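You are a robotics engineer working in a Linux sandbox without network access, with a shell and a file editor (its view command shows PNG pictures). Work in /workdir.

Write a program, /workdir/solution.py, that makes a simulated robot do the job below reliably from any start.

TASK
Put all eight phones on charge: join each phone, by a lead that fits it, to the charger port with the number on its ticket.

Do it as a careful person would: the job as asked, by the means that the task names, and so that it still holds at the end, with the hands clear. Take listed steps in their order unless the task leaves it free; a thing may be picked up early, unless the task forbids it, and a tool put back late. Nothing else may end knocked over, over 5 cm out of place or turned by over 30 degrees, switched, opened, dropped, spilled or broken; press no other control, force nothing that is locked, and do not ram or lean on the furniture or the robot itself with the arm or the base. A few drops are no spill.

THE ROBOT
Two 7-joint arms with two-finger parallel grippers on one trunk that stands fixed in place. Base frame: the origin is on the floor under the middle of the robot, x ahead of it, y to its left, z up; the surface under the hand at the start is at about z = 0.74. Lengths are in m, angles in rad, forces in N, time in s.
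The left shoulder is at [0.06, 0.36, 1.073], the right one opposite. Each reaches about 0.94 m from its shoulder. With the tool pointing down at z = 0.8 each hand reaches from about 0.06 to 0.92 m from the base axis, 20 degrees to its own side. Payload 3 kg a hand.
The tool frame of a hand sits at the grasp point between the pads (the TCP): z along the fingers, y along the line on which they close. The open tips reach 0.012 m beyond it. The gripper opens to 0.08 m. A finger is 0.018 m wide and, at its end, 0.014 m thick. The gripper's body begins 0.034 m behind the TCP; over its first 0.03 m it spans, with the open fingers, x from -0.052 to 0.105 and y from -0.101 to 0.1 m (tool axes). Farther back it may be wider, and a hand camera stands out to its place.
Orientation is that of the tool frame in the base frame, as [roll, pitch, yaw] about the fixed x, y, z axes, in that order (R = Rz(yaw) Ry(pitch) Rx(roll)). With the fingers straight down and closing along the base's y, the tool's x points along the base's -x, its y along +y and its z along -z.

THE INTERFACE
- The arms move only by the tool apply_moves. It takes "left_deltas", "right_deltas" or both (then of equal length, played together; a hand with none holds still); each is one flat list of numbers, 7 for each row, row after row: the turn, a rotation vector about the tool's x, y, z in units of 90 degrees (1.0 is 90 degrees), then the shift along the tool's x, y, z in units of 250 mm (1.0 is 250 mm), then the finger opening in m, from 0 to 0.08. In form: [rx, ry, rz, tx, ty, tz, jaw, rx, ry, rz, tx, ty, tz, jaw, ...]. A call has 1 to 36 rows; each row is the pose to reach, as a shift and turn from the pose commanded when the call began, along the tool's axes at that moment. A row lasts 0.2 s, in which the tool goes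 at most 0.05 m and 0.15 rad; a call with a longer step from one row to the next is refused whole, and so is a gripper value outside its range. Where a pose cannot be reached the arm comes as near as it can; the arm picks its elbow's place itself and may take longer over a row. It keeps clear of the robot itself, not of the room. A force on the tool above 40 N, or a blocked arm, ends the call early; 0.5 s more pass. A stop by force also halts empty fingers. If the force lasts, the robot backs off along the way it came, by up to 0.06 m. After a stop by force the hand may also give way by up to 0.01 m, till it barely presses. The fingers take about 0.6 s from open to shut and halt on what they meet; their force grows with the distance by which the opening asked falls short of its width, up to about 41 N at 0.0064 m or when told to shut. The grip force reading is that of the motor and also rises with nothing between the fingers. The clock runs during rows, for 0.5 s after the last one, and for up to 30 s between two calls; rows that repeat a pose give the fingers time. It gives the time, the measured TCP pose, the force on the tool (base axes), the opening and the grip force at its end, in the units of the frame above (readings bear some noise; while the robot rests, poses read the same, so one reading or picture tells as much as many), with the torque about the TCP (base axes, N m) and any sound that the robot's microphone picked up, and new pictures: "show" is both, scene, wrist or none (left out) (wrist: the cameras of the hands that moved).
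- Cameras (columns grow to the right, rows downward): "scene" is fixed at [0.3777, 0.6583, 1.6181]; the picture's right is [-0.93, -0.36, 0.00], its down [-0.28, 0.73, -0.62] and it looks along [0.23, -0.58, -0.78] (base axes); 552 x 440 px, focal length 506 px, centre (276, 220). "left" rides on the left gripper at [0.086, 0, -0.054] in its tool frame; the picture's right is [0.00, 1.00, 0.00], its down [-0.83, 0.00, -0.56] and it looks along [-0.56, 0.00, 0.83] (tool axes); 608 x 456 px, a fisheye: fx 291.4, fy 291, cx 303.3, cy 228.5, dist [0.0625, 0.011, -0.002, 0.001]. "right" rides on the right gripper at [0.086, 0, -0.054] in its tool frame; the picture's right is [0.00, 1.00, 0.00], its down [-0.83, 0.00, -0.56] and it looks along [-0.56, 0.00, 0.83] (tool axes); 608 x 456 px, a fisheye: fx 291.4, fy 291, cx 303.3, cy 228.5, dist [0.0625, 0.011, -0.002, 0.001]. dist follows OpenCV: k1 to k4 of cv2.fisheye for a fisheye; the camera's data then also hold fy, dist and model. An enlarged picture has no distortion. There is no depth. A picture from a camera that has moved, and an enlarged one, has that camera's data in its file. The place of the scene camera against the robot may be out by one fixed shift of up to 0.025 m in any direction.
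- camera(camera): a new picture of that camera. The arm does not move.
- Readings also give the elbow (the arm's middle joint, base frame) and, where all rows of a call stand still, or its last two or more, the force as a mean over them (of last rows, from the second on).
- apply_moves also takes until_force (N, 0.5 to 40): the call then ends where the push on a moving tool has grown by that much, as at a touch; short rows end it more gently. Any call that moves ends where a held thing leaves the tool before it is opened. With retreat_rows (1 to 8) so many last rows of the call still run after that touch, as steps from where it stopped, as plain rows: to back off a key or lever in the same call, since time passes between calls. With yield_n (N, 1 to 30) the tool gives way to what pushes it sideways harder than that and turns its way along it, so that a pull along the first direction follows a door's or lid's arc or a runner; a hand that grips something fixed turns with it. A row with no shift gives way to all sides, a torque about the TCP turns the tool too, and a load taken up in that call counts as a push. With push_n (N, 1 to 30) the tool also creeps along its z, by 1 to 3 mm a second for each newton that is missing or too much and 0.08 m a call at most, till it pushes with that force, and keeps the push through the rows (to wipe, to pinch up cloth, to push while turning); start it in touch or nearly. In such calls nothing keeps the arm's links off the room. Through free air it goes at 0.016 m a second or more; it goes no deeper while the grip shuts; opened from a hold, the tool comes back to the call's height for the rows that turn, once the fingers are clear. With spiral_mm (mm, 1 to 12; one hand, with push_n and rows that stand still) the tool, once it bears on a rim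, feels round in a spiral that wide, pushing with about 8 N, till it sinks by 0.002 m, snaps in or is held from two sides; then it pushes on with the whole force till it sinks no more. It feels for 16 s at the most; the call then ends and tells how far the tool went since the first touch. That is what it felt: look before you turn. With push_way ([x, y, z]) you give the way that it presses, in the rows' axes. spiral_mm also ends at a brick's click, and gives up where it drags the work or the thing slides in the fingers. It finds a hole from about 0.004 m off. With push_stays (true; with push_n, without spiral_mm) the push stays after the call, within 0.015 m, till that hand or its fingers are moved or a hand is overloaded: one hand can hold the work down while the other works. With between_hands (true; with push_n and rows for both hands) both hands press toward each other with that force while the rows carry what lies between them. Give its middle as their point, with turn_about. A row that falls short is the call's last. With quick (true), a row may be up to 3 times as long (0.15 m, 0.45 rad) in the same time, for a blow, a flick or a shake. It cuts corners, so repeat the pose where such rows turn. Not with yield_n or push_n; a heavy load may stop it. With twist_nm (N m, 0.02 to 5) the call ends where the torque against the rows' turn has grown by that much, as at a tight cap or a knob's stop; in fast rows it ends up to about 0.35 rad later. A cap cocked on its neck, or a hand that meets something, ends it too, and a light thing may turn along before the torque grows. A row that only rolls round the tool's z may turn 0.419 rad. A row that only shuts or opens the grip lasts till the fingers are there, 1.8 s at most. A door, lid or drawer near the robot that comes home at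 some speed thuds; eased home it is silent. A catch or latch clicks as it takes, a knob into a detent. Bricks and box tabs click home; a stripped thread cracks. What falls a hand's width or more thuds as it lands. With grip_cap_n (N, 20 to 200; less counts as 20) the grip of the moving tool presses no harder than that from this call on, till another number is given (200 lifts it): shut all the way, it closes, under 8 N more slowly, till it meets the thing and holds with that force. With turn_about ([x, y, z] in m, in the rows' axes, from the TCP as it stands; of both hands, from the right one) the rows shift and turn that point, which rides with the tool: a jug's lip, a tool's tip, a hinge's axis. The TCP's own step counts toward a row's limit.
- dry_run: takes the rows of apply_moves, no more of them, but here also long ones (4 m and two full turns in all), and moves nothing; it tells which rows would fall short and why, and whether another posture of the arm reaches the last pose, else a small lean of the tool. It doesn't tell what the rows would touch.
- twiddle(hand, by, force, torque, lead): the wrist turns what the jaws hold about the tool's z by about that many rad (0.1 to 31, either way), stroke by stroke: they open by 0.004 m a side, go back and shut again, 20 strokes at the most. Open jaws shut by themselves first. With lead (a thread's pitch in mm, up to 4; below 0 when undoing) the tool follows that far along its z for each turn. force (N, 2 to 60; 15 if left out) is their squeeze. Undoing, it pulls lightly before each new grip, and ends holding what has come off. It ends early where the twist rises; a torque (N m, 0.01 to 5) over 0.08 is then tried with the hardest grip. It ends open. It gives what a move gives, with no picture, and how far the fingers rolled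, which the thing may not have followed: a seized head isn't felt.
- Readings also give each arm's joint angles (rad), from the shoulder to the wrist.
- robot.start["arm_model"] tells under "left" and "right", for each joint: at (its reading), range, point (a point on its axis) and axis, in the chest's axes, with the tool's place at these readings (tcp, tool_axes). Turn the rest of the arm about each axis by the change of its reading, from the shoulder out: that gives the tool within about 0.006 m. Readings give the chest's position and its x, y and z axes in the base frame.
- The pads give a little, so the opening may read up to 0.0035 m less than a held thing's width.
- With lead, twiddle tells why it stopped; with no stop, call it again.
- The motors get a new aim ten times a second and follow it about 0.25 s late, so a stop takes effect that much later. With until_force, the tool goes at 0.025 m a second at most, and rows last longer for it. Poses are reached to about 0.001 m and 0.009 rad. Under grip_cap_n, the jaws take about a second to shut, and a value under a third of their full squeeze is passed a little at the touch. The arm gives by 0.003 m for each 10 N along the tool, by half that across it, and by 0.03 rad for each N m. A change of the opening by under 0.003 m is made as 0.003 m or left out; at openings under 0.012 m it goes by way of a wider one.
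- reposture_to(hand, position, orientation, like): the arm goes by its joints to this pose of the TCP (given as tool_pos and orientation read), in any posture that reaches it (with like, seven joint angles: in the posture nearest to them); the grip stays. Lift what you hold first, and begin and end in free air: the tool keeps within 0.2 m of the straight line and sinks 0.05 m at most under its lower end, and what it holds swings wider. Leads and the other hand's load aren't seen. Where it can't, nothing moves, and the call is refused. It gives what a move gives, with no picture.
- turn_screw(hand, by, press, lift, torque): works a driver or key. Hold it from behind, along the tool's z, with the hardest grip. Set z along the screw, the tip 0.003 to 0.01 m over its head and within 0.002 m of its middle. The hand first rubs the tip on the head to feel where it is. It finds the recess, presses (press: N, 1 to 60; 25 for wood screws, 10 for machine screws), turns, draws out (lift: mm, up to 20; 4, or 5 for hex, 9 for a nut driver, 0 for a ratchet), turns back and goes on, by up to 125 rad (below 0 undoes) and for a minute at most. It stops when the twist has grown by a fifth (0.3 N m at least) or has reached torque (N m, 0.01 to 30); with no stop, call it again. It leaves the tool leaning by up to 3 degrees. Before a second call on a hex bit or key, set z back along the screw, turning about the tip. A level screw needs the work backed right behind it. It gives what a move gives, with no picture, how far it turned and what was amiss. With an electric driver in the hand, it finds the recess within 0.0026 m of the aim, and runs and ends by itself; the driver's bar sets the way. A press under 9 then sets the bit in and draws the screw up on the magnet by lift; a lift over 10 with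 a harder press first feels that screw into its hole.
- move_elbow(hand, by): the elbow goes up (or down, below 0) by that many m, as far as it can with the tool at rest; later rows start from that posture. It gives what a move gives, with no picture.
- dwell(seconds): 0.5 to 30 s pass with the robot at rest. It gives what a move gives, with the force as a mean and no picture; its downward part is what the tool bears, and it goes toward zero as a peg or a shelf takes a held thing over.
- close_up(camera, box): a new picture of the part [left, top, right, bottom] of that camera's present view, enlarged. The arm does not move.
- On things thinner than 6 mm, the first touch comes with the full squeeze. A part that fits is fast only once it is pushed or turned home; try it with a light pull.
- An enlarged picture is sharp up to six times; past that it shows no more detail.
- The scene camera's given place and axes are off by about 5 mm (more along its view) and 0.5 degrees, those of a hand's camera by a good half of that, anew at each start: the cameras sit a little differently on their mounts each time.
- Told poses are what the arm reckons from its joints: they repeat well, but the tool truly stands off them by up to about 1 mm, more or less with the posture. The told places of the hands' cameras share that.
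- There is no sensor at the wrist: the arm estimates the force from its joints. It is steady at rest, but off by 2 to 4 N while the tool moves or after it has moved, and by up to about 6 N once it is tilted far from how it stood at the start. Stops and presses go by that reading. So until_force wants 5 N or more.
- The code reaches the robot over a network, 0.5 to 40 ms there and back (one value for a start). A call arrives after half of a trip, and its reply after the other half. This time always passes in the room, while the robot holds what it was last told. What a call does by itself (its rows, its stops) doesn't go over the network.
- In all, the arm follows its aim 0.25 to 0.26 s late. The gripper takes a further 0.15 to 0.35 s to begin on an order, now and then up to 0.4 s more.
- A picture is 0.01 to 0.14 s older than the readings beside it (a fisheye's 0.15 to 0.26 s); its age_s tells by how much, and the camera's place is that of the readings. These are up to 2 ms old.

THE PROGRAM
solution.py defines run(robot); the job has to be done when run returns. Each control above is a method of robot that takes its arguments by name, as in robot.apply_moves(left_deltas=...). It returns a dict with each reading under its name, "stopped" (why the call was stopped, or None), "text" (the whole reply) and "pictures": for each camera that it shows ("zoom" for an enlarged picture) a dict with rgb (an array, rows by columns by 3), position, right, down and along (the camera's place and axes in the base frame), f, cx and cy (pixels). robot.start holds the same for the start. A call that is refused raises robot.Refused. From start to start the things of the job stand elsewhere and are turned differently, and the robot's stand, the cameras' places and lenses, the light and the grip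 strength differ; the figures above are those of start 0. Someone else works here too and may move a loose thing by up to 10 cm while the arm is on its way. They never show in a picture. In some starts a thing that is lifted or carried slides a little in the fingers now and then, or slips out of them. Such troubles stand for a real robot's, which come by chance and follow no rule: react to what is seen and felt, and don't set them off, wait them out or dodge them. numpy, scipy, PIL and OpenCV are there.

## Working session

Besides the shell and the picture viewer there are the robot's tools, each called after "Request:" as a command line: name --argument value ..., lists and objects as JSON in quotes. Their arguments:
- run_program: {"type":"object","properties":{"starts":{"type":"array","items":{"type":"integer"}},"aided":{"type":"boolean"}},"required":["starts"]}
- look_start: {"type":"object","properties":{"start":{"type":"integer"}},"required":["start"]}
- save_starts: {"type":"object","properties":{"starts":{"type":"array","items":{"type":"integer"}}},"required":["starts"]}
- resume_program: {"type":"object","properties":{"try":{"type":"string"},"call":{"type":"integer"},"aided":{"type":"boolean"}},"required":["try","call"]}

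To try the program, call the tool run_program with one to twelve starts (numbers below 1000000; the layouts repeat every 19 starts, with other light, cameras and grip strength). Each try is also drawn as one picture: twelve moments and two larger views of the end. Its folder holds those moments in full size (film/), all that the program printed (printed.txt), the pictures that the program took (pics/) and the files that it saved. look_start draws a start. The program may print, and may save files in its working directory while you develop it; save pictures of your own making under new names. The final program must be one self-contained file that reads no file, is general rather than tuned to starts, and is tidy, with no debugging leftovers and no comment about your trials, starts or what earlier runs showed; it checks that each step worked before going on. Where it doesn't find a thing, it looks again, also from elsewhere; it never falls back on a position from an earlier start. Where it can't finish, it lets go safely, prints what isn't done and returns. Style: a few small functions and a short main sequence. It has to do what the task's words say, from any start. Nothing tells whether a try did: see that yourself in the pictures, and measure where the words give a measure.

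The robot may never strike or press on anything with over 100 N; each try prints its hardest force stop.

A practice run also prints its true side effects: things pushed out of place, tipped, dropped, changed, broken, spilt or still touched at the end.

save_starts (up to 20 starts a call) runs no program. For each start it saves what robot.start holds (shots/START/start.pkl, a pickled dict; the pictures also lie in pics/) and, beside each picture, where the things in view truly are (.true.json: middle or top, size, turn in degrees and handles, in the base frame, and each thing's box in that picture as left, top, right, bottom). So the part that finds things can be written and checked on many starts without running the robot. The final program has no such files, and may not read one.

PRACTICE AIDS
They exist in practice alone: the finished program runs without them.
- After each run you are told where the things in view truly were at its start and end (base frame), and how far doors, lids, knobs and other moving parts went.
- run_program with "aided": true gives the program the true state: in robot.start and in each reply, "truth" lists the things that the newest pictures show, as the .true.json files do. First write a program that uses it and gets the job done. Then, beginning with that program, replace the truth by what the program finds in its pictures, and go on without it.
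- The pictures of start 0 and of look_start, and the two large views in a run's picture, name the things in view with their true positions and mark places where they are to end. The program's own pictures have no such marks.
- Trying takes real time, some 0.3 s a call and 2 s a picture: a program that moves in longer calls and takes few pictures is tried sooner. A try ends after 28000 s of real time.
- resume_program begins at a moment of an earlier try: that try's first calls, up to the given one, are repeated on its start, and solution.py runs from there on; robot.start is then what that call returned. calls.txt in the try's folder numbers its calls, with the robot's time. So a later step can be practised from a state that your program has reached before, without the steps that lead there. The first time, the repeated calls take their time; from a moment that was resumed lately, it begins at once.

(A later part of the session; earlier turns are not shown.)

```bash
cd /workdir && cat src/a_core.py src/c_plugs.py
```

```text
"""Put eight phones on charge: join each one to the charger port that its ticket names."""
from collections import namedtuple
from contextlib import suppress
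from itertools import combinations, product

import numpy as np
import cv2
from scipy import ndimage
from scipy.optimize import least_squares, linear_sum_assignment, minimize
from scipy.spatial import cKDTree
from scipy.spatial.transform import Rotation

UP = np.array([0.0, 0.0, 1.0])
TABLE_Z = 0.74
FINGER_TIP = 0.012      # how far the fingers reach beyond the TCP
NEAR, FAR = 0.3, 0.79   # how near to and far from its shoulder an upright hand can work


class Failed(Exception):
    """A step did not work."""


# ---------------------------------------------------------------- geometry

def turn(yaw=0.0, pitch=0.0, roll=0.0):
    """Axes of a thing that heads along yaw, with its nose raised by pitch."""
    return Rotation.from_euler('xyz', [roll, -pitch, yaw]).as_matrix()


def tool_axes(yaw=0.0, pitch=0.0, roll=0.0):
    """Fingers down, camera looking along yaw; pitch leans the finger tips that way."""
    return turn(yaw, pitch, roll) @ np.diag([-1.0, 1.0, -1.0])


def wrap(angle):
    return (angle + np.pi) % (2 * np.pi) - np.pi


def flat(points):
    """Places on the table as complex numbers."""
    return np.asarray(points)[..., :2] @ [1, 1j]


def spot(place, z=0.0):
    return np.stack([place.real, place.imag, z + 0 * place.real], axis=-1)


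def ramp(value, low, high):
    return np.clip((value - low) / (high - low), 0, 1)


def plane(origin, down, across, rows, cols):
    """A grid of points in space: origin + rows * down + cols * across."""
    return (np.asarray(origin) + np.multiply.outer(rows, down)[:, None]
            + np.multiply.outer(cols, across)[None])


def span(half, step):
    n = round(half / step)
    return np.arange(-n, n + 1) * step


def peak(score):
    """Row and column of the highest score, to a fraction of a cell."""
    index = np.unravel_index(np.argmax(score), score.shape)
    place = np.array(index, float)
    for axis, i in enumerate(index):
        if 0 < i < score.shape[axis] - 1:
            a, b, c = np.moveaxis(score, axis, -1)[index[:axis] + index[axis + 1:]][i - 1:i + 2]
            place[axis] += 0.5 * (a - c) / min(a - 2 * b + c, -1e-9)
    return place


# ---------------------------------------------------------------- cameras and arms

class View:
    """An enlarged (pinhole) picture of a hand's camera, with the mount's error taken out."""

    def __init__(self, picture, arm):
        self.rgb = np.ascontiguousarray(picture['rgb'])
        self.f = float(picture['f'])
        self.centre = np.array([picture['cx'], picture['cy']]) - 0.5
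        self.told_pos, self.told_axes = arm.camera_pose(picture)
        self.correct(arm.mount_error)

    def correct(self, mount_error):
        self.pos = self.told_pos + self.told_axes @ mount_error[:3]
        self.axes = self.told_axes @ Rotation.from_rotvec(mount_error[3:]).as_matrix()

    def project(self, points):
        local = (points - self.pos) @ self.axes
        return local[..., :2] / np.maximum(local[..., 2:], 1e-6) * self.f + self.centre

    def inset(self, points):
        """How many pixels inside the picture's border points show."""
        pixels = self.project(points)
        return np.minimum(pixels, np.array(self.rgb.shape[1::-1]) - 1 - pixels).min(axis=-1)

    def sees(self, points, margin=0):
        return self.inset(points) >= margin

    def sample(self, grid):
        """The colours seen at a grid of points in space."""
        pixels = self.project(grid).astype(np.float32)
        return cv2.remap(self.rgb, pixels[..., 0], pixels[..., 1], cv2.INTER_LINEAR,
                         borderMode=cv2.BORDER_REPLICATE).astype(np.float32)


class Arm:
    """One arm with its gripper and camera. Poses are in the frame set by use_frame, at first the base frame."""

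    def __init__(self, robot, name, sounds):
        self.robot, self.name, self.side = robot, name, 1 if name == 'left' else -1
        self.reply, self.lens = robot.start, robot.start['pictures'][name]
        self.jaw, self.sounds, self.posture = 0.08, sounds, list(robot.start[name + '_joint angles'])
        self.use_frame(np.zeros(3), np.eye(3))
        pos, axes = self.camera_pose(self.lens)
        self.mount_pos, self.mount_axes = self.axes.T @ (pos - self.pos), self.axes.T @ axes
        self.mount_error = np.zeros(6)

    def use_frame(self, origin, axes):
        self.origin, self.frame = origin, axes
        self.shoulder = flat(([0.06, self.side * 0.36, 0] - origin) @ axes)
        self.read(self.reply)

    def camera_pose(self, picture):
        axes = Rotation.from_matrix(np.array([picture['right'], picture['down'], picture['along']], float).T)
        return (picture['position'] - self.origin) @ self.frame, self.frame.T @ axes.as_matrix()

    def read(self, reply):
        self.reply = reply
        self.pos = (reply[self.name + '_tool_pos'] - self.origin) @ self.frame
        self.axes = self.frame.T @ Rotation.from_euler('xyz', reply[self.name + '_orientation']).as_matrix()
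        self.force = reply[self.name + '_force'] @ self.frame  # dev
        self.width = reply[self.name + '_width']
        return reply

    def reachable(self, pos):
        """The nearest place to pos that is not too close to the shoulder."""
        out, least = flat(pos) - self.shoulder, NEAR - 0.02 + 0.025 * ramp(pos[2] + self.origin[2] - TABLE_Z, 0.03, 0.12)
        return spot(self.shoulder + out * max(least / abs(out), 1), pos[2])

    def play(self, rows, **options):
        """Run rows of (turn, shift), given in the frame's axes from the present pose."""
        deltas = [[*(spin @ self.axes / (np.pi / 2)), *(shift @ self.axes / 0.25), self.jaw] for spin, shift in rows]
        return self.read(self.listen(self.robot.apply_moves(**{self.name + '_deltas': np.ravel(deltas).tolist()}, **options)))

    def move(self, pos, axes=None, step=0.035, rest=0, **options):
        """Go straight to a pose, at most step m a row, then stand still for rest rows; gives whether nothing stopped it."""
        spin = np.zeros(3) if axes is None else Rotation.from_matrix(axes @ self.axes.T).as_rotvec()
        if abs(np.angle(flat(-self.axes[:, 0])) + spin[2]) > np.pi:     # the short way round would overturn the wrist
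            return self.move((self.pos + pos) / 2, tool_axes(), step) and self.move(pos, axes, step, rest, **options)
        count = int(max(np.linalg.norm(pos - self.pos) / step, np.linalg.norm(spin) / 0.13)) + 1
        shares = (np.minimum(np.arange(1, count + rest + 1), count) / count)[:36]
        rows = [(spin * s, self.reachable(self.pos + s * (pos - self.pos)) - self.pos) for s in shares]
        return not self.play(rows, **options)['stopped'] and (shares[-1] == 1 or self.move(pos, axes, step, rest, **options))

    def go(self, pos, axes=None, **options):
        """Move through free air, and fail unless the hand gets there."""
        pos = self.reachable(pos)
        arrived = self.move(pos, axes, **options) and np.linalg.norm(self.pos - pos) < 0.01
        if not arrived or (axes is not None and Rotation.from_matrix(axes @ self.axes.T).magnitude() > 0.1):
            raise Failed(f'the {self.name} hand did not get to {np.round(pos, 3)}: {self.reply["stopped"] or "out of reach"}')

    def rise(self, height):
        if self.pos[2] < height - 0.005:
            self.move(spot(flat(self.pos), height))

    def unwind(self):
        """Bring the elbow back upright where it has swung aside, and open it where it is folded shut."""
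        joints, out = self.name + '_joint angles', flat(self.pos) - self.shoulder
        if self.reply[joints][3] > 3:
            self.move(self.pos + spot(0.04 * out / abs(out)))
        if abs(self.reply[joints][2]) > 0.7:
            with suppress(self.robot.Refused):
                self.read(self.robot.reposture_to(hand=self.name, position=list(self.reply[self.name + '_tool_pos']),
                                                  orientation=list(self.reply[self.name + '_orientation']), like=self.posture))

    def listen(self, reply):
        self.sounds += [line for line in reply['text'].splitlines() if line.startswith('heard')]
        return reply

    def heard(self, sound):
        """Whether this sound has come since it was last asked for."""
        count, self.sounds[:] = len(self.sounds), [line for line in self.sounds if sound not in line]
        return len(self.sounds) < count

    def grip(self, opening):
        self.jaw = float(opening)
        self.move(self.pos, rest=3)

    def holds(self, width):
        """Whether the fingers are shut on a thing about this wide."""
        return self.jaw == 0 and -0.0022 < self.width - width < 0.0004

    def pixels(self, points):
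        """Where points lie in the hand camera's present fisheye view."""
        local = (points - self.pos - self.axes @ self.mount_pos) @ (self.axes @ self.mount_axes)
        radius = np.maximum(np.hypot(local[:, 0], local[:, 1]), 1e-9)
        angle = np.arctan2(radius, local[:, 2])
        bent = angle * np.polyval([*self.lens['dist'][::-1], 1.0], angle ** 2)
        return local[:, :2] * (bent / radius)[:, None] * self.lens['f'] + [self.lens['cx'], self.lens['cy']]

    def look(self, points, margin=0.0):
        """An enlarged picture that takes in these points, with a margin in m round them."""
        corners = margin * np.vstack([np.eye(3), -np.eye(3)])
        pixels = self.pixels((np.reshape(points, (-1, 1, 3)) + corners).reshape(-1, 3))
        size = np.array(self.lens['rgb'].shape[1::-1])
        low = np.clip(pixels.min(0), 0, size - 40)
        high = np.clip(pixels.max(0), low + 40, size)
        reply = self.listen(self.robot.close_up(camera=self.name, box=[*low.tolist(), *high.tolist()]))
        return View(reply['pictures']['zoom'], self)


# ---------------------------------------------------------------- plugs on the table

Kind = namedtuple('Kind', 'name shade width height tip tip_width tip_height')
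WHITE, BLACK, METAL = range(3)
KINDS = [Kind('A', WHITE, 0.016, 0.008, 0.009, 0.012, 0.0045), Kind('C', WHITE, 0.012, 0.007, 0.0066, 0.0083, 0.0025),
         Kind('A', BLACK, 0.016, 0.008, 0.009, 0.012, 0.0045), Kind('round', BLACK, 0.0094, 0.0094, 0.009, 0.0055, 0.0055)]
BODY, SLEEVE = 0.012, 0.009     # half the length of a plug's body; the length of the sleeve behind it


def ring(x, width, height, bevel):
    """The corners of a bevelled cross section."""
    return [(x, a * (width / 2 - u), b * (height / 2 - v)) for a, b in product((-1, 1), (-1, 1)) for u, v in ((0, bevel), (bevel, 0))]


def shape(kind):
    """The shade and the corners of a plug's sleeve, tip and body."""
    bevel, tip_bevel = (0.0016, 0.0016) if kind.name == 'round' else (0.0011, 0.0003)
    sleeve = ring(-BODY - SLEEVE, 0.0044, 0.0044, 0.0013) + ring(-BODY, 0.0055, 0.0055, 0.0016)
    tip = [ring(x, kind.tip_width, kind.tip_height, tip_bevel) for x in (BODY - 0.0002, BODY + kind.tip - 0.0008)]
    body = [ring(side * (BODY - 0.0002 - bevel + less), kind.width - 2 * less, kind.height - 2 * less, bevel - less)
            for side in (-1, 1) for less in (0, bevel)]
    return [(kind.shade, np.array(sleeve)), (METAL, np.vstack(tip)), (kind.shade, np.vstack(body))]


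SHAPES = {kind: shape(kind) for kind in KINDS}


class Plug:
    """A plug with the middle of its body at x, y, z; if z is left out it rests on the table."""
    phone = None    # the phone whose lead it belongs to, if it sits in a port

    def __init__(self, kind, x, y, heading, roll=0.0, pitch=0.0, z=None):
        self.kind, self.end = kind, int(kind.name != 'A')
        self.heading, self.roll, self.pitch, self.axes = wrap(heading), wrap(2 * roll) / 2, pitch, turn(heading, pitch, roll)
        self.resting = -min((corners @ self.axes[2]).min() for _, corners in SHAPES[kind])
        self.pos = np.array([x, y, self.resting if z is None else z])
        self.tail = self.pos - (BODY + SLEEVE) * self.axes[:, 0]

    def pose(self):
        return np.array([*self.pos[:2], self.heading, self.roll, self.pitch, self.pos[2]])

    def parts(self):
        return [(shade, self.pos + corners @ self.axes.T) for shade, corners in SHAPES[self.kind]]


def match(picture, plug):
    """How well a picture's odds of white, black and metal bear out this plug."""
    parts = [(shade, picture.cells(corners)) for shade, corners in plug.parts()]
    points = np.vstack([cells for _, cells in parts])
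    low, high = np.int32(points.min(0)) - 1, np.int32(points.max(0)) + 3
    if np.any(low < 0) or np.any(high > picture.odds.shape[1:]):
        return -9.0
    fine = np.full((high - low) * 4, 3, np.uint8)
    for shade, cells in parts:
        cv2.fillConvexPoly(fine, cv2.convexHull(np.int32(((cells - low) * 4 + 1.5)[:, ::-1] * 16)), shade, shift=4)
    return sum(weight * np.sum(cv2.resize(np.float32(fine == shade), None, fx=0.25, fy=0.25, interpolation=cv2.INTER_AREA)
                               * picture.odds[shade, low[0]:high[0], low[1]:high[1]])
               for shade, weight in ((plug.kind.shade, 1), (METAL, 2))) * (picture.step * 100) ** 2


def refine(pictures, plug, free, reach, within):
    """The plug that matches the pictures best near the given one, with so many numbers of its pose set free."""
    start, units = plug.pose(), np.diag([0.001, 0.001, 0.06, 0.25, 0.08, 0.001])[:free]
    best = minimize(lambda x: -sum(match(picture, Plug(plug.kind, *start + x @ units)) for picture in pictures), np.zeros(free),
                    method='Nelder-Mead', options={'initial_simplex': reach * (np.eye(free + 1, free) - 1 / (free + 1)),
                                                   'xatol': within, 'fatol': 9, 'maxfev': 700})
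    plug = Plug(plug.kind, *start + best.x @ units)
    plug.score = -best.fun
    return plug


class Outlines:
    """A close picture's outlines, as odds that are high just inside a white, black or metal thing and low just outside."""
    step = 0.00025

    def __init__(self, view, near, blur):
        self.view, self.scale = view, np.linalg.norm(near - view.pos) / view.f / self.step
        logs = np.log(cv2.resize(np.float32(view.rgb), None, fx=self.scale, fy=self.scale, interpolation=cv2.INTER_AREA) + 8)
        tint, light, sigma = logs[..., 2] - logs[..., 0], logs[..., 1], blur / self.step
        self.odds = np.float32([-6 * sigma ** 0.7 * ndimage.gaussian_laplace(tint + gain * light, sigma) for gain in (0.7, -0.7, 0)])

    def cells(self, points):
        return ((self.view.project(points) + 0.5) * self.scale - 0.5)[..., ::-1]


def measure(views, plug):
    """How exactly a plug lies, from close pictures taken from two sides."""
    rough, sharp = ([Outlines(view, plug.pos, blur) for view in views] for blur in (0.001, 0.0003))
    guesses = [max((Plug(plug.kind, *plug.pose()[:3], roll, 0, z) for z in np.arange(0.004, 0.016, 0.001)),
                   key=lambda guess: sum(match(picture, guess) for picture in rough))
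               for roll in (0, 0.8, -0.8, 1.57)[:2 if plug.kind.name == 'round' else 4]]
    fits = [refine(sharp, refine(rough, guess, 6, 2, 0.15), 6, 0.7, 0.1) for guess in guesses]
    seen = refine(sharp, max(fits, key=lambda fit: fit.score), 6, 0.4, 0.03)
    seen.fits = [round(float(fit.score), 2) for fit in fits]; seen.low = seen.pos[2] - seen.resting  # dev
    seen.pos[2] = seen.resting if seen.pos[2] < seen.resting + 0.0013 else seen.pos[2] + 0.0005
    return seen


def lift_in_grip(view, plug):
    """How much higher than this plug the one in the fingers shows, by the front edge of its body."""
    rises, edge = span(0.008, 0.0002), plug.pos + [BODY - 0.001, 0, plug.kind.height / 2 - 0.0003]
    light = np.log(view.sample(plane(edge, UP, [0, 1, 0], rises, span(0.002, 0.0002))).max(-1).mean(1) + 8)
    change = ndimage.gaussian_filter1d(light, 1.5, order=1) * (1 if plug.kind.shade == BLACK else -1)
    first = np.argmax((change == ndimage.maximum_filter1d(change, 7)) & (change > 0.4 * change.max()))
    return rises[first] - 0.001 * (plug.kind.shade == WHITE)     # a white body merges with its bright tip


def sits_askew(view, kind, port):
    """Whether the plug at a port plainly stands at an angle to it."""
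    picture = Outlines(view, port, 0.0004)
    straight, *slanted = (max(match(picture, Plug(kind, port[0] + x - BODY, port[1] + y - 0.016 * yaw, yaw, z=port[2]))
                              for x in span(0.003, 0.001) for y in span(0.001, 0.0005)) for yaw in (0, 0.2, -0.2, 0.3, -0.3))
    print('seated', round(straight, 2), round(max(slanted), 2))  # dev
    return max(slanted) > max(1.5 * straight, 0.2)


class Map:
    """Pictures from one place laid out on the table's level, and what is white, black or metal there."""
    LEVEL, step = 0.003, 0.0005

    def __init__(self, views, low, high):
        self.eye, self.low = views[0].pos, np.array(low)
        self.grid = plane([0, 0, self.LEVEL], [1, 0, 0], [0, 1, 0], *(np.arange(a, b, self.step) for a, b in zip(low, high)))
        weights = [np.float32(ramp(view.inset(self.grid), 0, 40))[..., None] for view in views]
        self.rgb = sum(view.sample(self.grid) * w for view, w in zip(views, weights)) / (sum(weights) + 1e-6)
        smooth = cv2.GaussianBlur(self.rgb, (0, 0), 0.5) + 8
        top = (sum(weights)[..., 0] > 0) & on_table(self.grid)
        ratio = smooth / np.median(smooth[top], axis=0)
        tint = np.log(ratio[..., 2] / ratio[..., 0])
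        wood = np.float32(top & (abs(tint) < 0.05))
        local = [cv2.blur(a, (round(0.08 / self.step),) * 2) + 0.01 for a in (wood * ratio[..., 1], wood)]
        self.light = light = ratio[..., 1] * local[1] / local[0]
        self.covered = np.maximum(ramp(tint - np.clip(0.22 * light, 0.14, 0.31), -0.08, 0.08), 1 - ramp(light, 0.4, 0.55))
        shades = [ramp(light, 1.0, 1.5), 1 - ramp(light, 0.75, 1.0), ramp(light, 0.65, 0.9) * (1 - 0.3 * ramp(light, 1.45, 1.8))]
        self.odds = np.float32(np.where(top, 2 * np.array(shades) * self.covered - 1, -0.3))

    def cells(self, points):
        """Where points in space show in the map, as row and column."""
        rays = points - self.eye
        return (self.eye[:2] + rays[..., :2] * (self.LEVEL - self.eye[2]) / rays[..., 2:] - self.low) / self.step

    def at(self, layer, places):
        """A layer's values at places on the table."""
        cells = np.clip(np.int32((places[..., :2] - self.low) / self.step + 0.5), 0, np.array(layer.shape) - 1)
        return layer[cells[..., 0], cells[..., 1]]

    def guesses(self, shade, x, y, heading):
        """The plugs of each kind, flat or on edge and pointing either way, that fit best near a place; the likeliest first."""
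        plugs = [Plug(kind, x, y, heading + flip, roll) for kind in KINDS if kind.shade == shade
                 for flip in (0, np.pi) for roll in (0, 1.57)[:1 if kind.name == 'round' else 2]]
        return sorted((refine([self], plug, 3, 2, 0.06) for plug in plugs), key=lambda plug: -plug.score)

    def sights(self):
        """The plugs that show in the map: for each a list of what it may be, the likeliest first."""
        step = 3 * self.step
        odds = [cv2.blur(layer, (3, 3))[::3, ::3] for layer in self.odds]
        window = plane([0, 0], [1, 0], [0, 1], span(0.024, step), span(0.024, step))
        headings, found, kept = np.arange(36) * np.pi / 18, [], []
        for shade in (WHITE, BLACK):
            scores = []
            for heading in headings:
                along, across = np.moveaxis(window @ turn(heading)[:2, :2], -1, 0)
                masks = [(abs(along) < BODY) & (abs(across) < 0.005), (abs(along - BODY - 0.004) < 0.003) & (abs(across) < 0.003)]
                scores.append(sum(weight * cv2.filter2D(odds[layer], -1, np.float32(mask / mask.sum()))
                                  for layer, mask, weight in zip((shade, METAL), masks, (1, 0.5))))
            best, which = np.max(scores, axis=0), np.argmax(scores, axis=0)
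            for row, col in np.argwhere((best > 0.3) & (best == ndimage.maximum_filter(best, 9))):
                x, y = self.low + np.array([row, col]) * step
                if x < -0.04 or abs(y) > 0.175:
                    found.append(self.guesses(shade, x, y, headings[which[row, col]]))
        for guesses in sorted(found, key=lambda guesses: -guesses[0].score):
            best = guesses[0]
            if best.score > 1.4 and all(np.any(abs(((best.pos - other.pos) @ turn(other.heading))[:2]) > [0.022, 0.007]) for other, *_ in kept):
                unlike = {}
                for plug in guesses:
                    unlike.setdefault((plug.end, abs(wrap(plug.heading - best.heading)) > 1), plug)
                kept.append([plug for plug in unlike.values() if plug.score > best.score - 1])
        return kept


def on_table(points, margin=0.0):
    """Whether points lie over the table's free top."""
    x, y = points[..., 0], abs(points[..., 1])
    return (x > -0.116 + margin) & (x < 0.293 - margin) & (y < 0.485 - margin) & ((y > 0.19 + margin) | (x < -0.006 - margin))
```

```bash
cd /workdir && cat src/d_leads.py src/e_plan.py; cat src/dev_log.py src/dev_main.py; cat lg.py
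```

```text
# ---------------------------------------------------------------- leads on the table

LEAD_LENGTH, STRIDE = 0.434, 0.005
Lead = namedtuple('Lead', 'plugs path shade')   # from end 0 (the charger's) to end 1; a plug out of sight is None
Front = namedtuple('Front', 'places headings costs parents')


class Tracer:
    """Follows the cables of one shade through a map."""
    BENDS = np.array([0, 0.06, -0.06, 0.14, -0.14, 0.25, -0.25, 0.4, -0.4, 0.6, -0.6, 0.85, -0.85])

    def __init__(self, scene, shade):
        self.scene = scene
        sigma = 0.0012 / scene.step
        bright = np.log(scene.light) * (1 if shade == WHITE else -1)
        self.layers = [ndimage.gaussian_filter(bright, sigma, order) * sigma ** sum(order)
                       for order in ((1, 0), (0, 1), (2, 0), (1, 1), (0, 2))]
        self.layers.append(np.where(on_table(scene.grid), ramp(scene.odds[shade], -0.8, 0.4), 0.85))

    def likeness(self, places, headings):
        """From 0 to 1: how much a cable seems to run through these places along these headings."""
        x, y, xx, xy, yy, shade = (self.scene.at(layer, places) for layer in self.layers)
        u, v = -np.sin(headings), np.cos(headings)
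        across, along = xx * u * u + 2 * xy * u * v + yy * v * v, xx * v * v - 2 * xy * u * v + yy * u * u
        ridge = ramp(-across - 0.7 * abs(x * u + y * v) - 0.5 * abs(along), 0, 0.15) ** 0.5
        return np.maximum(ridge, 0.4 * (shade > 0.9)) * shade

    def follow(self, plug):
        """The likeliest courses of the cable that leaves a plug, stride by stride, the cheapest first."""
        fronts = [Front(plug.tail[None, :2], np.array([plug.heading + np.pi]), np.zeros(1), [0])]
        while len(fronts) * STRIDE < 0.8 * LEAD_LENGTH:
            last = fronts[-1]
            parents = np.repeat(np.arange(len(last.costs)), len(self.BENDS))
            headings = (last.headings[:, None] + self.BENDS).ravel()
            strides = STRIDE * np.c_[np.cos(headings), np.sin(headings)]
            places = last.places[parents] + strides
            seen = (self.likeness(places, headings) + self.likeness(places - strides / 2, headings)) / 2
            costs = (last.costs[:, None] + 2.5 * self.BENDS ** 2).ravel() + 1 - seen
            order = np.argsort(costs)[:4000]
            cells = np.round(np.c_[places[order] / 0.0015, headings[order] / 0.2]) @ [1e6, 1e3, 1]
            keep = order[np.sort(np.unique(cells, return_index=True)[1])[:500]]
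            fronts.append(Front(places[keep], headings[keep], costs[keep], parents[keep]))
        return fronts


def course(fronts, count, index):
    path = []
    for front in fronts[count::-1]:
        path.append(front.places[index])
        index = front.parents[index]
    return np.array(path[::-1])


def join(first, second):
    """The cost and path of the best whole cable made of a course from each end; a stretch may be out of sight."""
    whole, best = round(LEAD_LENGTH / STRIDE), (99, 0, 0, 0, 0)
    for i, missing in product(range(10, len(first), 2), (-2, -1, 0, 1, 2, 3, 6, 12, 20, 30)):
        j = whole - i - missing
        if not 0 < j < len(second):
            continue
        a, b = (Front(*(part[:40] for part in front)) for front in (first[i], second[j]))
        gap = (b.places[None] - a.places[:, None]) @ [1, 1j] * np.exp(-1j * a.headings)[:, None]
        if missing > 3:
            fault = missing + 3 + ramp(abs(gap) - missing * STRIDE, -0.005, 0.1) * 200
        else:
            fault = ((gap.imag / 0.002) ** 2 + (gap.real / 0.004) ** 2 + 2.5 * wrap(b.headings - a.headings[:, None] - np.pi) ** 2
                     + np.log1p(((gap.real - missing * STRIDE) / 0.005) ** 2) * 2)
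        total = a.costs[:, None] + b.costs + fault
        best = min(best, (total.min(), i, j, *np.unravel_index(total.argmin(), total.shape)))
    cost, i, j, m, n = best
    return cost, np.vstack([course(first, i, m), course(second, j, n)[::-1]])


def leave_table(fronts):
    """The cost and path of the best course that runs on to the rack or over an edge."""
    totals = [front.costs + 99 * on_table(front.places, -0.01) - 0.05 * count for count, front in enumerate(fronts)]
    count = int(np.argmin([total.min() for total in totals]))
    return min(totals[count].min(), 20), course(fronts, count, totals[count].argmin())


def runs_to(path, port):
    """Whether a cable that goes out of sight at the end of this path may run on over the rack to a port."""
    x, y = path[-1]
    return x > -0.02 and abs(y) < 0.2 and np.linalg.norm([x, y, 0] - port) < LEAD_LENGTH - len(path) * STRIDE + 0.07


def pair_cost(a, b, former):
    """Two plugs more likely belong together if they lie side by side, or if they did at the last look."""
    def same(old, new):
        return old and np.linalg.norm(old.pos - new.pos) < 0.01
    return (min(np.linalg.norm(a.pos - b.pos) / 0.05 + abs(wrap(a.heading - b.heading)), 4)
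            - 8 * any(same(lead.plugs[0], a) and same(lead.plugs[1], b) for lead in former))


def lead_offers(scene, shade, sights, former):
    """Each way to make a lead of one or two of the plugs seen, as (cost, the sights that it uses, lead)."""
    tracer = Tracer(scene, shade)
    index = {plug: i for i, sight in enumerate(sights) for plug in sight if plug.kind.shade == shade}
    fronts = {plug: tracer.follow(plug) for plug in index}
    loose = {plug: leave_table(fronts[plug]) for plug in index}
    offers = [(20 + cost * (not plug.phone) - 8 * plug.score, {index[plug]}, Lead((None, plug), path[::-1], shade) if plug.end
               else Lead((plug, None), path, shade)) for plug, (cost, path) in loose.items()]
    for a, b in product(index, index):
        if a.end < b.end and index[a] != index[b] and not (a.phone and b.phone):
            if a.phone or b.phone:      # a cable can't be followed over the rack
                anchor, (cost, path) = (a, loose[b]) if a.phone else (b, loose[a])
                cost, path = cost + (22 if runs_to(path, anchor.phone.ports[anchor.end]) else 99), path[::2 * anchor.end - 1]
            else:
                cost, path = join(fronts[a], fronts[b])
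            offers.append((cost + pair_cost(a, b, former) - 8 * (a.score + b.score), {index[a], index[b]}, Lead((a, b), path, shade)))
    return offers


def cheapest(offers, free):
    """The cost and leads of the cheapest set of offers that uses no sight twice."""
    if not free:
        return 0, []
    choices = [cheapest(offers, free - {min(free)})]
    for cost, used, lead in offers:
        if min(free) in used and used <= free:
            rest, leads = cheapest(offers, free - used)
            choices.append((cost + rest, [lead] + leads))
    return min(choices, key=lambda choice: choice[0])


def find_leads(scene, sights, former):
    """Pair the plugs up by their cables."""
    offers = [lead_offers(scene, shade, sights, former) for shade in (WHITE, BLACK)]
    scene.offers = offers  # dev
    return [lead for some in offers for lead in cheapest(some, {i for _, used, _ in some for i in used})[1]]


def spine(lead, step=0.0005):
    """Closely spaced points along a lead, through the bodies of its plugs."""
    first, last = ([(plug.pos + 0.009 * plug.axes[:, 0])[:2]] if plug and not plug.phone else [] for plug in lead.plugs)
    path = np.vstack([*first, lead.path, *last])
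    reach = np.r_[0, np.cumsum(np.linalg.norm(np.diff(path, axis=0), axis=1))]
    return np.column_stack([np.interp(np.arange(0, max(reach[-1], 3 * step), step), reach, part) for part in path.T])


def burdens(scene, leads):
    """How often each lead passes under another: the lower cable's sheen is broken at a crossing."""
    spines, breaks = [spine(lead) for lead in leads], []
    for lead, points in zip(leads, spines):
        ahead = np.gradient(ndimage.gaussian_filter1d(points, 4, axis=0, mode='nearest'), axis=0)
        aside = ahead[:, ::-1] * [1, -1] / (np.linalg.norm(ahead, axis=1, keepdims=True) + 1e-9)
        sheen = np.log([scene.at(scene.light, points + aside * by) for by in span(0.0005, 0.0005)])
        sheen = sheen.max(0) if lead.shade == WHITE else -sheen.min(0)
        breaks.append(ndimage.grey_closing(sheen, 60) - sheen)
    under = np.zeros(len(leads))
    for i, j in combinations(range(len(leads)), 2):
        gaps, nearest = cKDTree(spines[j]).query(spines[i])
        for (zone,) in ndimage.find_objects(ndimage.label(gaps < 0.004)[0]):
            if gaps[zone].min() < 0.001:
                middle, half = zone.start + gaps[zone].argmin(), (zone.stop - zone.start) // 2 + 4
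                mine, other = (breaks[k][max(at - half, 0):at + half + 1].max() for k, at in ((i, middle), (j, nearest[middle])))
                share = ramp(np.log((mine + 0.01) / (other + 0.01)), -0.5, 0.5)
                under[[i, j]] += share, 1 - share
    return under

# ---------------------------------------------------------------- where the hand can grip

# What stands in the hand's way, each as (front, least and most distance from the rack's middle line, top).
OBSTACLES = [(-0.04, -1, 0.14, 0.04), (-0.003, -1, 0.186, 0.04),    # the lower row's plugs and step
             (0.06, -1, 0.14, 0.09), (0.097, -1, 0.186, 0.09),      # the upper row's
             (0.185, -1, 0.186, 0.2),                               # the charger with its plugs
             (0.325, -1, 9, 9), (0.278, 0.5, 9, 9)]                 # the wall, and the door frame beyond the table
GRIPPER = np.array([a + 1j * b for a in (-0.026, 0.026) for b in span(0.102, 0.0085)]
                   + [a + 1j * b for a in np.linspace(-0.105, 0.052, 18) for b in (-0.017, 0.017)])
FINGERS = np.array([a + 1j * b for a in span(0.009, 0.0045) for b in span(0.028, 0.007)])
GRIP_AT = -0.007    # where the fingers take a plug, from the middle of its body: its front stays free for the other hand
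Grip = namedtuple('Grip', 'cost length place yaw opening')      # on a cable, at this length from a plug
Pull = namedtuple('Pull', 'cost grip goal yaw')


def hand_fits(arm, places, yaws, height=FINGER_TIP, margin=0.005):
    """Whether the upright hand can stand at this height over these places, turned to these yaws."""
    places, yaws = np.asarray(places), wrap(np.asarray(yaws))
    fits = (abs(places - arm.shoulder) > NEAR) & (arm.side * yaws > -2.7) & (arm.side * yaws < 1.9)
    for outline, bottom in ((GRIPPER, height + 0.034), (FINGERS, height - FINGER_TIP)):
        points = places[..., None] + np.exp(1j * yaws)[..., None] * outline
        x, y = points.real + margin, abs(points.imag) - margin
        for front, inner, outer, top in OBSTACLES:
            fits = fits & ~((x > front) & (y > inner) & (y < outer) & (top > bottom)).any(-1)
    return fits


def grip_yaw(arm, place, heading, most=0.72):
    """The yaw at which the hand can close on a thing that lies along heading: at most so far askew, or facing about."""
    ways = sorted(product((0, np.pi), span(most, 0.08)), key=lambda way: abs(way[1]) + 0.16 * way[0])
    yaws = wrap(heading + np.sum(ways, axis=1))
    return next(iter(yaws[hand_fits(arm, place, yaws)]), None)


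class Table:
    """What lies on an arm's side of the rack. Anchors are the plugged-in ends of leads whose other end is still loose."""

    def __init__(self, arm, scene, anchors, former, tried):
        self.arm, self.scene, self.tried, sights = arm, scene, tried, scene.sights()
        self.plugs = [sight[0] for sight in sights if sight[0].score > 1.9]
        self.leads = find_leads(scene, sights + [[anchor] for anchor in anchors], former)

    def crowded(self, plug):
        """Whether another plug lies where the fingers would go."""
        others = [flat(p.pos) + np.exp(1j * p.heading) * (a + 0.5j * b * p.kind.width) for p in self.plugs
                  for a in span(0.018, 0.006) for b in (-1, 1) if np.linalg.norm(p.pos - plug.pos) > 0.007]
        others = (np.array(others) - flat(plug.pos)) * np.exp(-1j * plug.heading)
        return np.any((abs(others.real - GRIP_AT) < 0.011) & (abs(others.imag) < plug.kind.width / 2 + 0.017))

    def clutter(self, path, plugs):
        """A map of what lies on the table, apart from this stretch of cable and these plugs."""
        own = np.zeros(self.scene.light.shape, np.uint8)
        bodies = [(plug.pos + np.outer([-0.012, 0.014], plug.axes[:, 0]), 0.024) for plug in plugs if plug]
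        for points, width in [(spot(path), 0.008)] + bodies:
            cv2.polylines(own, [np.int32((points[:, :2] - self.scene.low)[:, ::-1] / Map.step)], False, 1, round(width / Map.step))
        return np.float32(np.where(on_table(self.scene.grid), self.scene.covered * (1 - own), 0))

    def crowding(self, path, plugs):
        """A map of how bad each place is to leave a plug at."""
        clutter, grid = self.clutter(path, plugs), self.scene.grid
        near = cv2.GaussianBlur(cv2.resize(clutter, None, fx=0.25, fy=0.25, interpolation=cv2.INTER_AREA), (0, 0), 7)
        return (25 * cv2.resize(near, clutter.shape[::-1])
                + 10 * ~on_table(grid, 0.012) + 2 * ~on_table(grid, 0.035) + 0.5 * ~on_table(grid, 0.06))

    def tries(self, place):
        """How often the fingers have gone for this place since the last plug went in."""
        return sum(abs(place - other) < 0.012 for other in self.tried)

    def hindrance(self, lead, path, place, yaw, half):
        """From 0 to 20: how much lies where the fingers would close, up to so far to each side of a place on a lead's path."""
        pads = np.add.outer(span(0.011, 0.001), 1j * span(half, 0.001))
        return min(0.3 * self.scene.at(self.clutter(path, lead.plugs), spot(place + pads * np.exp(1j * yaw))).sum(), 20)

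    def awkward(self, lead):
        """From 0 to 1.5: how hard it is to get hold of a lead's charger end."""
        plug = lead.plugs[0]
        if not plug or self.crowded(plug) or grip_yaw(self.arm, flat(plug.pos), plug.heading, 0.48) is None:
            return 1.5
        path = flat(spine(lead, STRIDE))[:20]
        return 0.06 * self.hindrance(lead._replace(plugs=[plug]), path, flat(plug.pos + GRIP_AT * plug.axes[:, 0]), plug.heading, 0.024)

    def cable_grips(self, lead, end):
        """Where the fingers can take a lead's cable; the nearer to this end the better."""
        path, other, grips = flat(spine(lead, STRIDE))[::1 - 2 * end], lead.plugs[1 - end], []
        for i in range(10, min(len(path) - (10 if other else 3), 26 if other and other.phone else 99), 2):
            place, heading = path[i], wrap(2 * np.angle(path[i + 2] - path[i - 2])) / 2
            yaw = grip_yaw(self.arm, place, heading, 0.96)
            if yaw is not None and on_table(spot(place), 0.01):
                slant = abs(np.tan(yaw - heading))
                opening = max(0.015, 0.006 + 0.02 * slant)
                own = (np.r_[path[:i - 6], path[i + 7:]] - place) * np.exp(-1j * yaw)
                cost = self.hindrance(lead, path, place, yaw, opening / 2 + 0.0145) + 3 * slant + 8 * self.tries(place)
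                cost += 10 * np.any((abs(own.real) < 0.011) & (abs(own.imag) < opening / 2 + 0.0155))
                grips.append(Grip(cost + 8 * i * STRIDE, i * STRIDE - 0.009, place, yaw, opening))
        return grips

    def faults(self, plug, length, goals, crowding):
        """How badly a plug will lie once its cable, held at this length from it, is pulled to each of the goals."""
        away = flat(plug.pos) - goals
        places = np.where(abs(away) > length, goals + away * length / abs(away), flat(plug.pos))
        headings = plug.heading + wrap(np.angle(away) - plug.heading) * ramp(abs(away) - length, 0, 0.04)
        return (self.scene.at(crowding, spot(places)) + 6 * ~hand_fits(self.arm, places, headings)
                + 2 * ~hand_fits(self.arm, places, headings, margin=0.025))

    def plan_pull(self, lead, end):
        """How to pull a lead by its cable so that the plug at this end comes to lie free; None if there is no way."""
        plug, other, pulls = lead.plugs[end], lead.plugs[1 - end], []
        path, goals = flat(spine(lead, STRIDE))[::1 - 2 * end], self.places(-0.08, 0.24, 0.2, 0.46, 0.02)
        crowdings = [self.crowding(path[:30], [plug]), self.crowding(path, lead.plugs)]
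        for grip in self.cable_grips(lead, end):
            cost, length, place, yaw, _ = grip
            twist = wrap(np.angle((flat(plug.pos) - goals) / (flat(plug.pos) - place)))
            yaws = yaw + np.clip(twist, -0.9, 0.9)
            cost += 6 * abs(goals - place) + 3 * ramp(abs(twist), 0.9, 1.6) + self.faults(plug, length, goals, crowdings[length > 0.13])
            cost += 99 * (abs(flat(plug.pos) - goals) < length + 0.025) + 99 * (abs(twist) > 1.6)
            for share in (0.33, 0.67, 1):
                cost += 99 * ~hand_fits(self.arm, place + share * (goals - place), yaw + share * (yaws - yaw))
            if other and other.phone:
                cost += 99 * (abs(goals - flat(other.phone.ports[0])) > LEAD_LENGTH - length - 0.025)
            pulls.append(Pull(cost.min(), grip, goals[cost.argmin()], yaws[cost.argmin()]))
        return min((pull for pull in pulls if pull.cost < 90), key=lambda pull: pull.cost, default=None)

    def places(self, front, back, inner, outer, step):
        """A grid of places on this side of the table."""
        return np.add.outer(np.arange(front, back + step / 2, step), 1j * self.arm.side * np.arange(inner, outer + step / 2, step)).ravel()

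    def free_place(self, lead, yaw, port=None):
        """A free place to lay an end of this lead at, where the hand fits at this yaw, and within the cable's reach of a port."""
        places = self.places(0.02, 0.16, 0.33, 0.39, 0.01)
        cost = self.scene.at(self.crowding(flat(spine(lead, STRIDE)), lead.plugs), spot(places))
        cost += 6 * abs(places - 0.1 - 0.38j * self.arm.side) + 99 * ~hand_fits(self.arm, places, yaw, margin=0.025)
        if port is not None:
            cost += 50 * ramp(abs(places - flat(port)), 0.38, 0.48)
        return places[np.argmin(cost + [0.5 * self.tries(place) for place in places])]

# ================= development only
import pickle, json, time, copy
np.set_printoptions(precision=4, suppress=True, linewidth=170)
LOG = []; _snd = []
DEV_STEPS = 17; DEV_ONCE = True
_zooms = [0]
_vinit = View.__init__
def _vi(self, picture, arm):
    _vinit(self, picture, arm); self.index = _zooms[0]; _zooms[0] += 1
View.__init__ = _vi
View.__getstate__ = lambda self: {k: v for k, v in self.__dict__.items() if k != 'rgb'}
def note(tag, *data):
    LOG.append((tag,) + tuple(copy.deepcopy(d) if isinstance(d, (list, Plug, View)) else d for d in data))
    with open('out.txt', 'a') as f: f.write('#%d ' % (len(LOG) - 1) if tag in ('over', 'port') else '')
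def dump():
    class P(pickle.Pickler):
        def persistent_id(self, o):
            if isinstance(o, View): return ('view', {k: v for k, v in o.__dict__.items() if k != 'rgb'})
            if isinstance(o, Kind): return ('kind', KINDS.index(o))
            if isinstance(o, Lead): return ('lead', tuple(o))
            if isinstance(o, Phone): return ('phone', o.number)
            if type(o).__module__ == View.__module__ and hasattr(o, '__dict__') and not isinstance(o, type):
                return ('obj', type(o).__name__, {k: v for k, v in o.__dict__.items() if k not in ('robot', 'lens', 'reply')})
    with open('log.pkl', 'wb') as f: P(f).dump(LOG)
Kind.__deepcopy__ = lambda self, memo: self
_out = []
def print(*a):
    _out.append(' '.join(str(x) for x in a))
    with open('out.txt', 'a') as f: f.write(_out[-1] + '\n')
def save_state(arms, extra=None):
    pickle.dump(([(a.origin, a.frame, a.mount_error, a.mount_pos, a.mount_axes, {k: v for k, v in a.lens.items()}) for a in arms], extra), open('state.pkl', 'wb'))
def load_state(robot, run):
    st, extra = pickle.load(open('/workdir/runs/%s/state.pkl' % run, 'rb')); arms = []
    for name, (o, f, e, mp, ma, lens) in zip(('left', 'right'), st):
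        a = Arm.__new__(Arm); a.robot, a.name, a.side = robot, name, 1 if name == 'left' else -1
        a.reply, a.lens, a.mount_error, a.mount_pos, a.mount_axes = robot.start, lens, e, mp, ma
        a.sounds = _snd; a.posture = [0.056, -0.356, -0.014, 2.199, -0.005, 1.299, 0.044]; a.use_frame(o, f); a.jaw = round(a.width, 3); arms.append(a)
    return arms, extra
def rackview(arm):
    arm.jaw = 0.08; arm.rise(0.22)
    arm.move(np.array([0.12, arm.side * 0.1, 0.36]), tool_axes(0, -0.25), rest=2)
    note('rackview', arm.look([[x, arm.side * y, z] for x, z in ((-0.14, 0), (0.23, 0.14)) for y in (-0.06, 0.25)]))
_play = Arm.play
def _p(self, rows, **o):
    r = _play(self, rows, **o); _calls[0] += 1
    hs = [l for l in r['text'].splitlines() if l.startswith('heard') and 'snap' not in l]
    if hs or (r['stopped'] and not o): print('  !!', round(r['time'], 1), self.name, self.pos, r['stopped'], hs)
    return r
_calls = [0]
Arm.play = _p
_run = run
def run(robot):
    try: _run(robot)
    finally: dump()
import sys,re,glob
# compact log: one line per step
for r in sys.argv[1:]:
  for d in sorted(glob.glob(f'/workdir/runs/{r}'+('' if 'start' in r else '_*'))):
    print('#####',d.split('/')[-1]); line=''
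    for l in open(d+'/out.txt'):
        l=l.strip(); m=re.match(r'(#\d+) leads (\d+) (\[.*\]) (\d+)',l)
        if m:
            print(line); line=f"{m[1]} t{m[2]} "+','.join(re.findall(r"'([^']*)'",m[3]))
        elif l.startswith(('phone','choices','down','check','seated')): 
            if l.startswith('down') and 'True' in l: line+=' dn'+re.findall(r'-?[\d.]+',l)[2]
        elif l.startswith('way'):
            m=re.search(r'\] \d+ \[ ?(\S+) +(\S+) .*\] (\S+)',l); line+=' '+l.split()[1].upper()+(f'({float(m[1]):.2f},{float(m[2]):.2f},{m[3]})' if m else '')
        elif l.startswith('close'):
            m=re.search(r'hd (\S+) yaw (\S+) roll (\S+) pitch (\S+) low (\S+) score (\S+)',l); sk=float(m[2])-float(m[1])
            line+=f' {l.split()[1][0]}'+(f' sk{sk:.1f}' if abs(sk)>.06 else '')+(f' r{m[3]}' if abs(float(m[3]))>.06 else '')+(f' p{m[4]}' if abs(float(m[4]))>.06 else '')+(f' low{m[5]}' if abs(float(m[5]))>1.3 else '')+(f' s{m[6]}' if float(m[6])<.6 else '')
        elif l.startswith('width'): line+=' w'+l.split()[1]
        elif ' port ' in l and l.startswith('#'): line+=' '+l.split()[0]+(' L'+l.split('lift ')[1].split()[0] if 'lift' in l else '')
        elif l.startswith('hang'): line+=' h'+l[6:-2]
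        elif l.startswith('push'):
            dd=re.findall(r'\[([^\]]*)\]',l)[0].split()[0]
            if l.split()[1]=='9': line+=' s'+dd
            elif 'snap' not in l: line+=' NO'+l.split()[1]+':'+dd
        elif l.startswith('touch'): line+=' SWEEP'
        elif l.startswith('swept'): pass
        elif l.startswith('drag'):
            v=[complex(a.replace(' ','')) for a in re.findall(r'-?[\d.]+ *[+-][\d.]+ *j',l)]; line+=f' c{v[0].real:.0f} {v[1].real:.2f},{v[1].imag:.2f}>{v[3].real:.2f},{v[3].imag:.2f}'
        elif l.startswith('cable'): line+=' cw'+str(round(float(l.split()[2])*1e3,1))
        elif l.startswith('== in'): line+=' IN'+''.join(l.split()[2:4])
        elif l.startswith('helper width'): line+=' hw'+l.split()[2]
        elif l.startswith('helper'): line+=' H'+('!'+l[7:l.index(']')+1] if 'True' in l else '')
        elif l.startswith('turned'): pass
        elif l.startswith('regripped'): line+=' rw'+l.split()[1]
        elif l.startswith('put'): line+=' put'
        else: line+=' | '+l.replace('; looking again','').replace('the fingers did not close on','no grip on')[:110]
    print(line)
```

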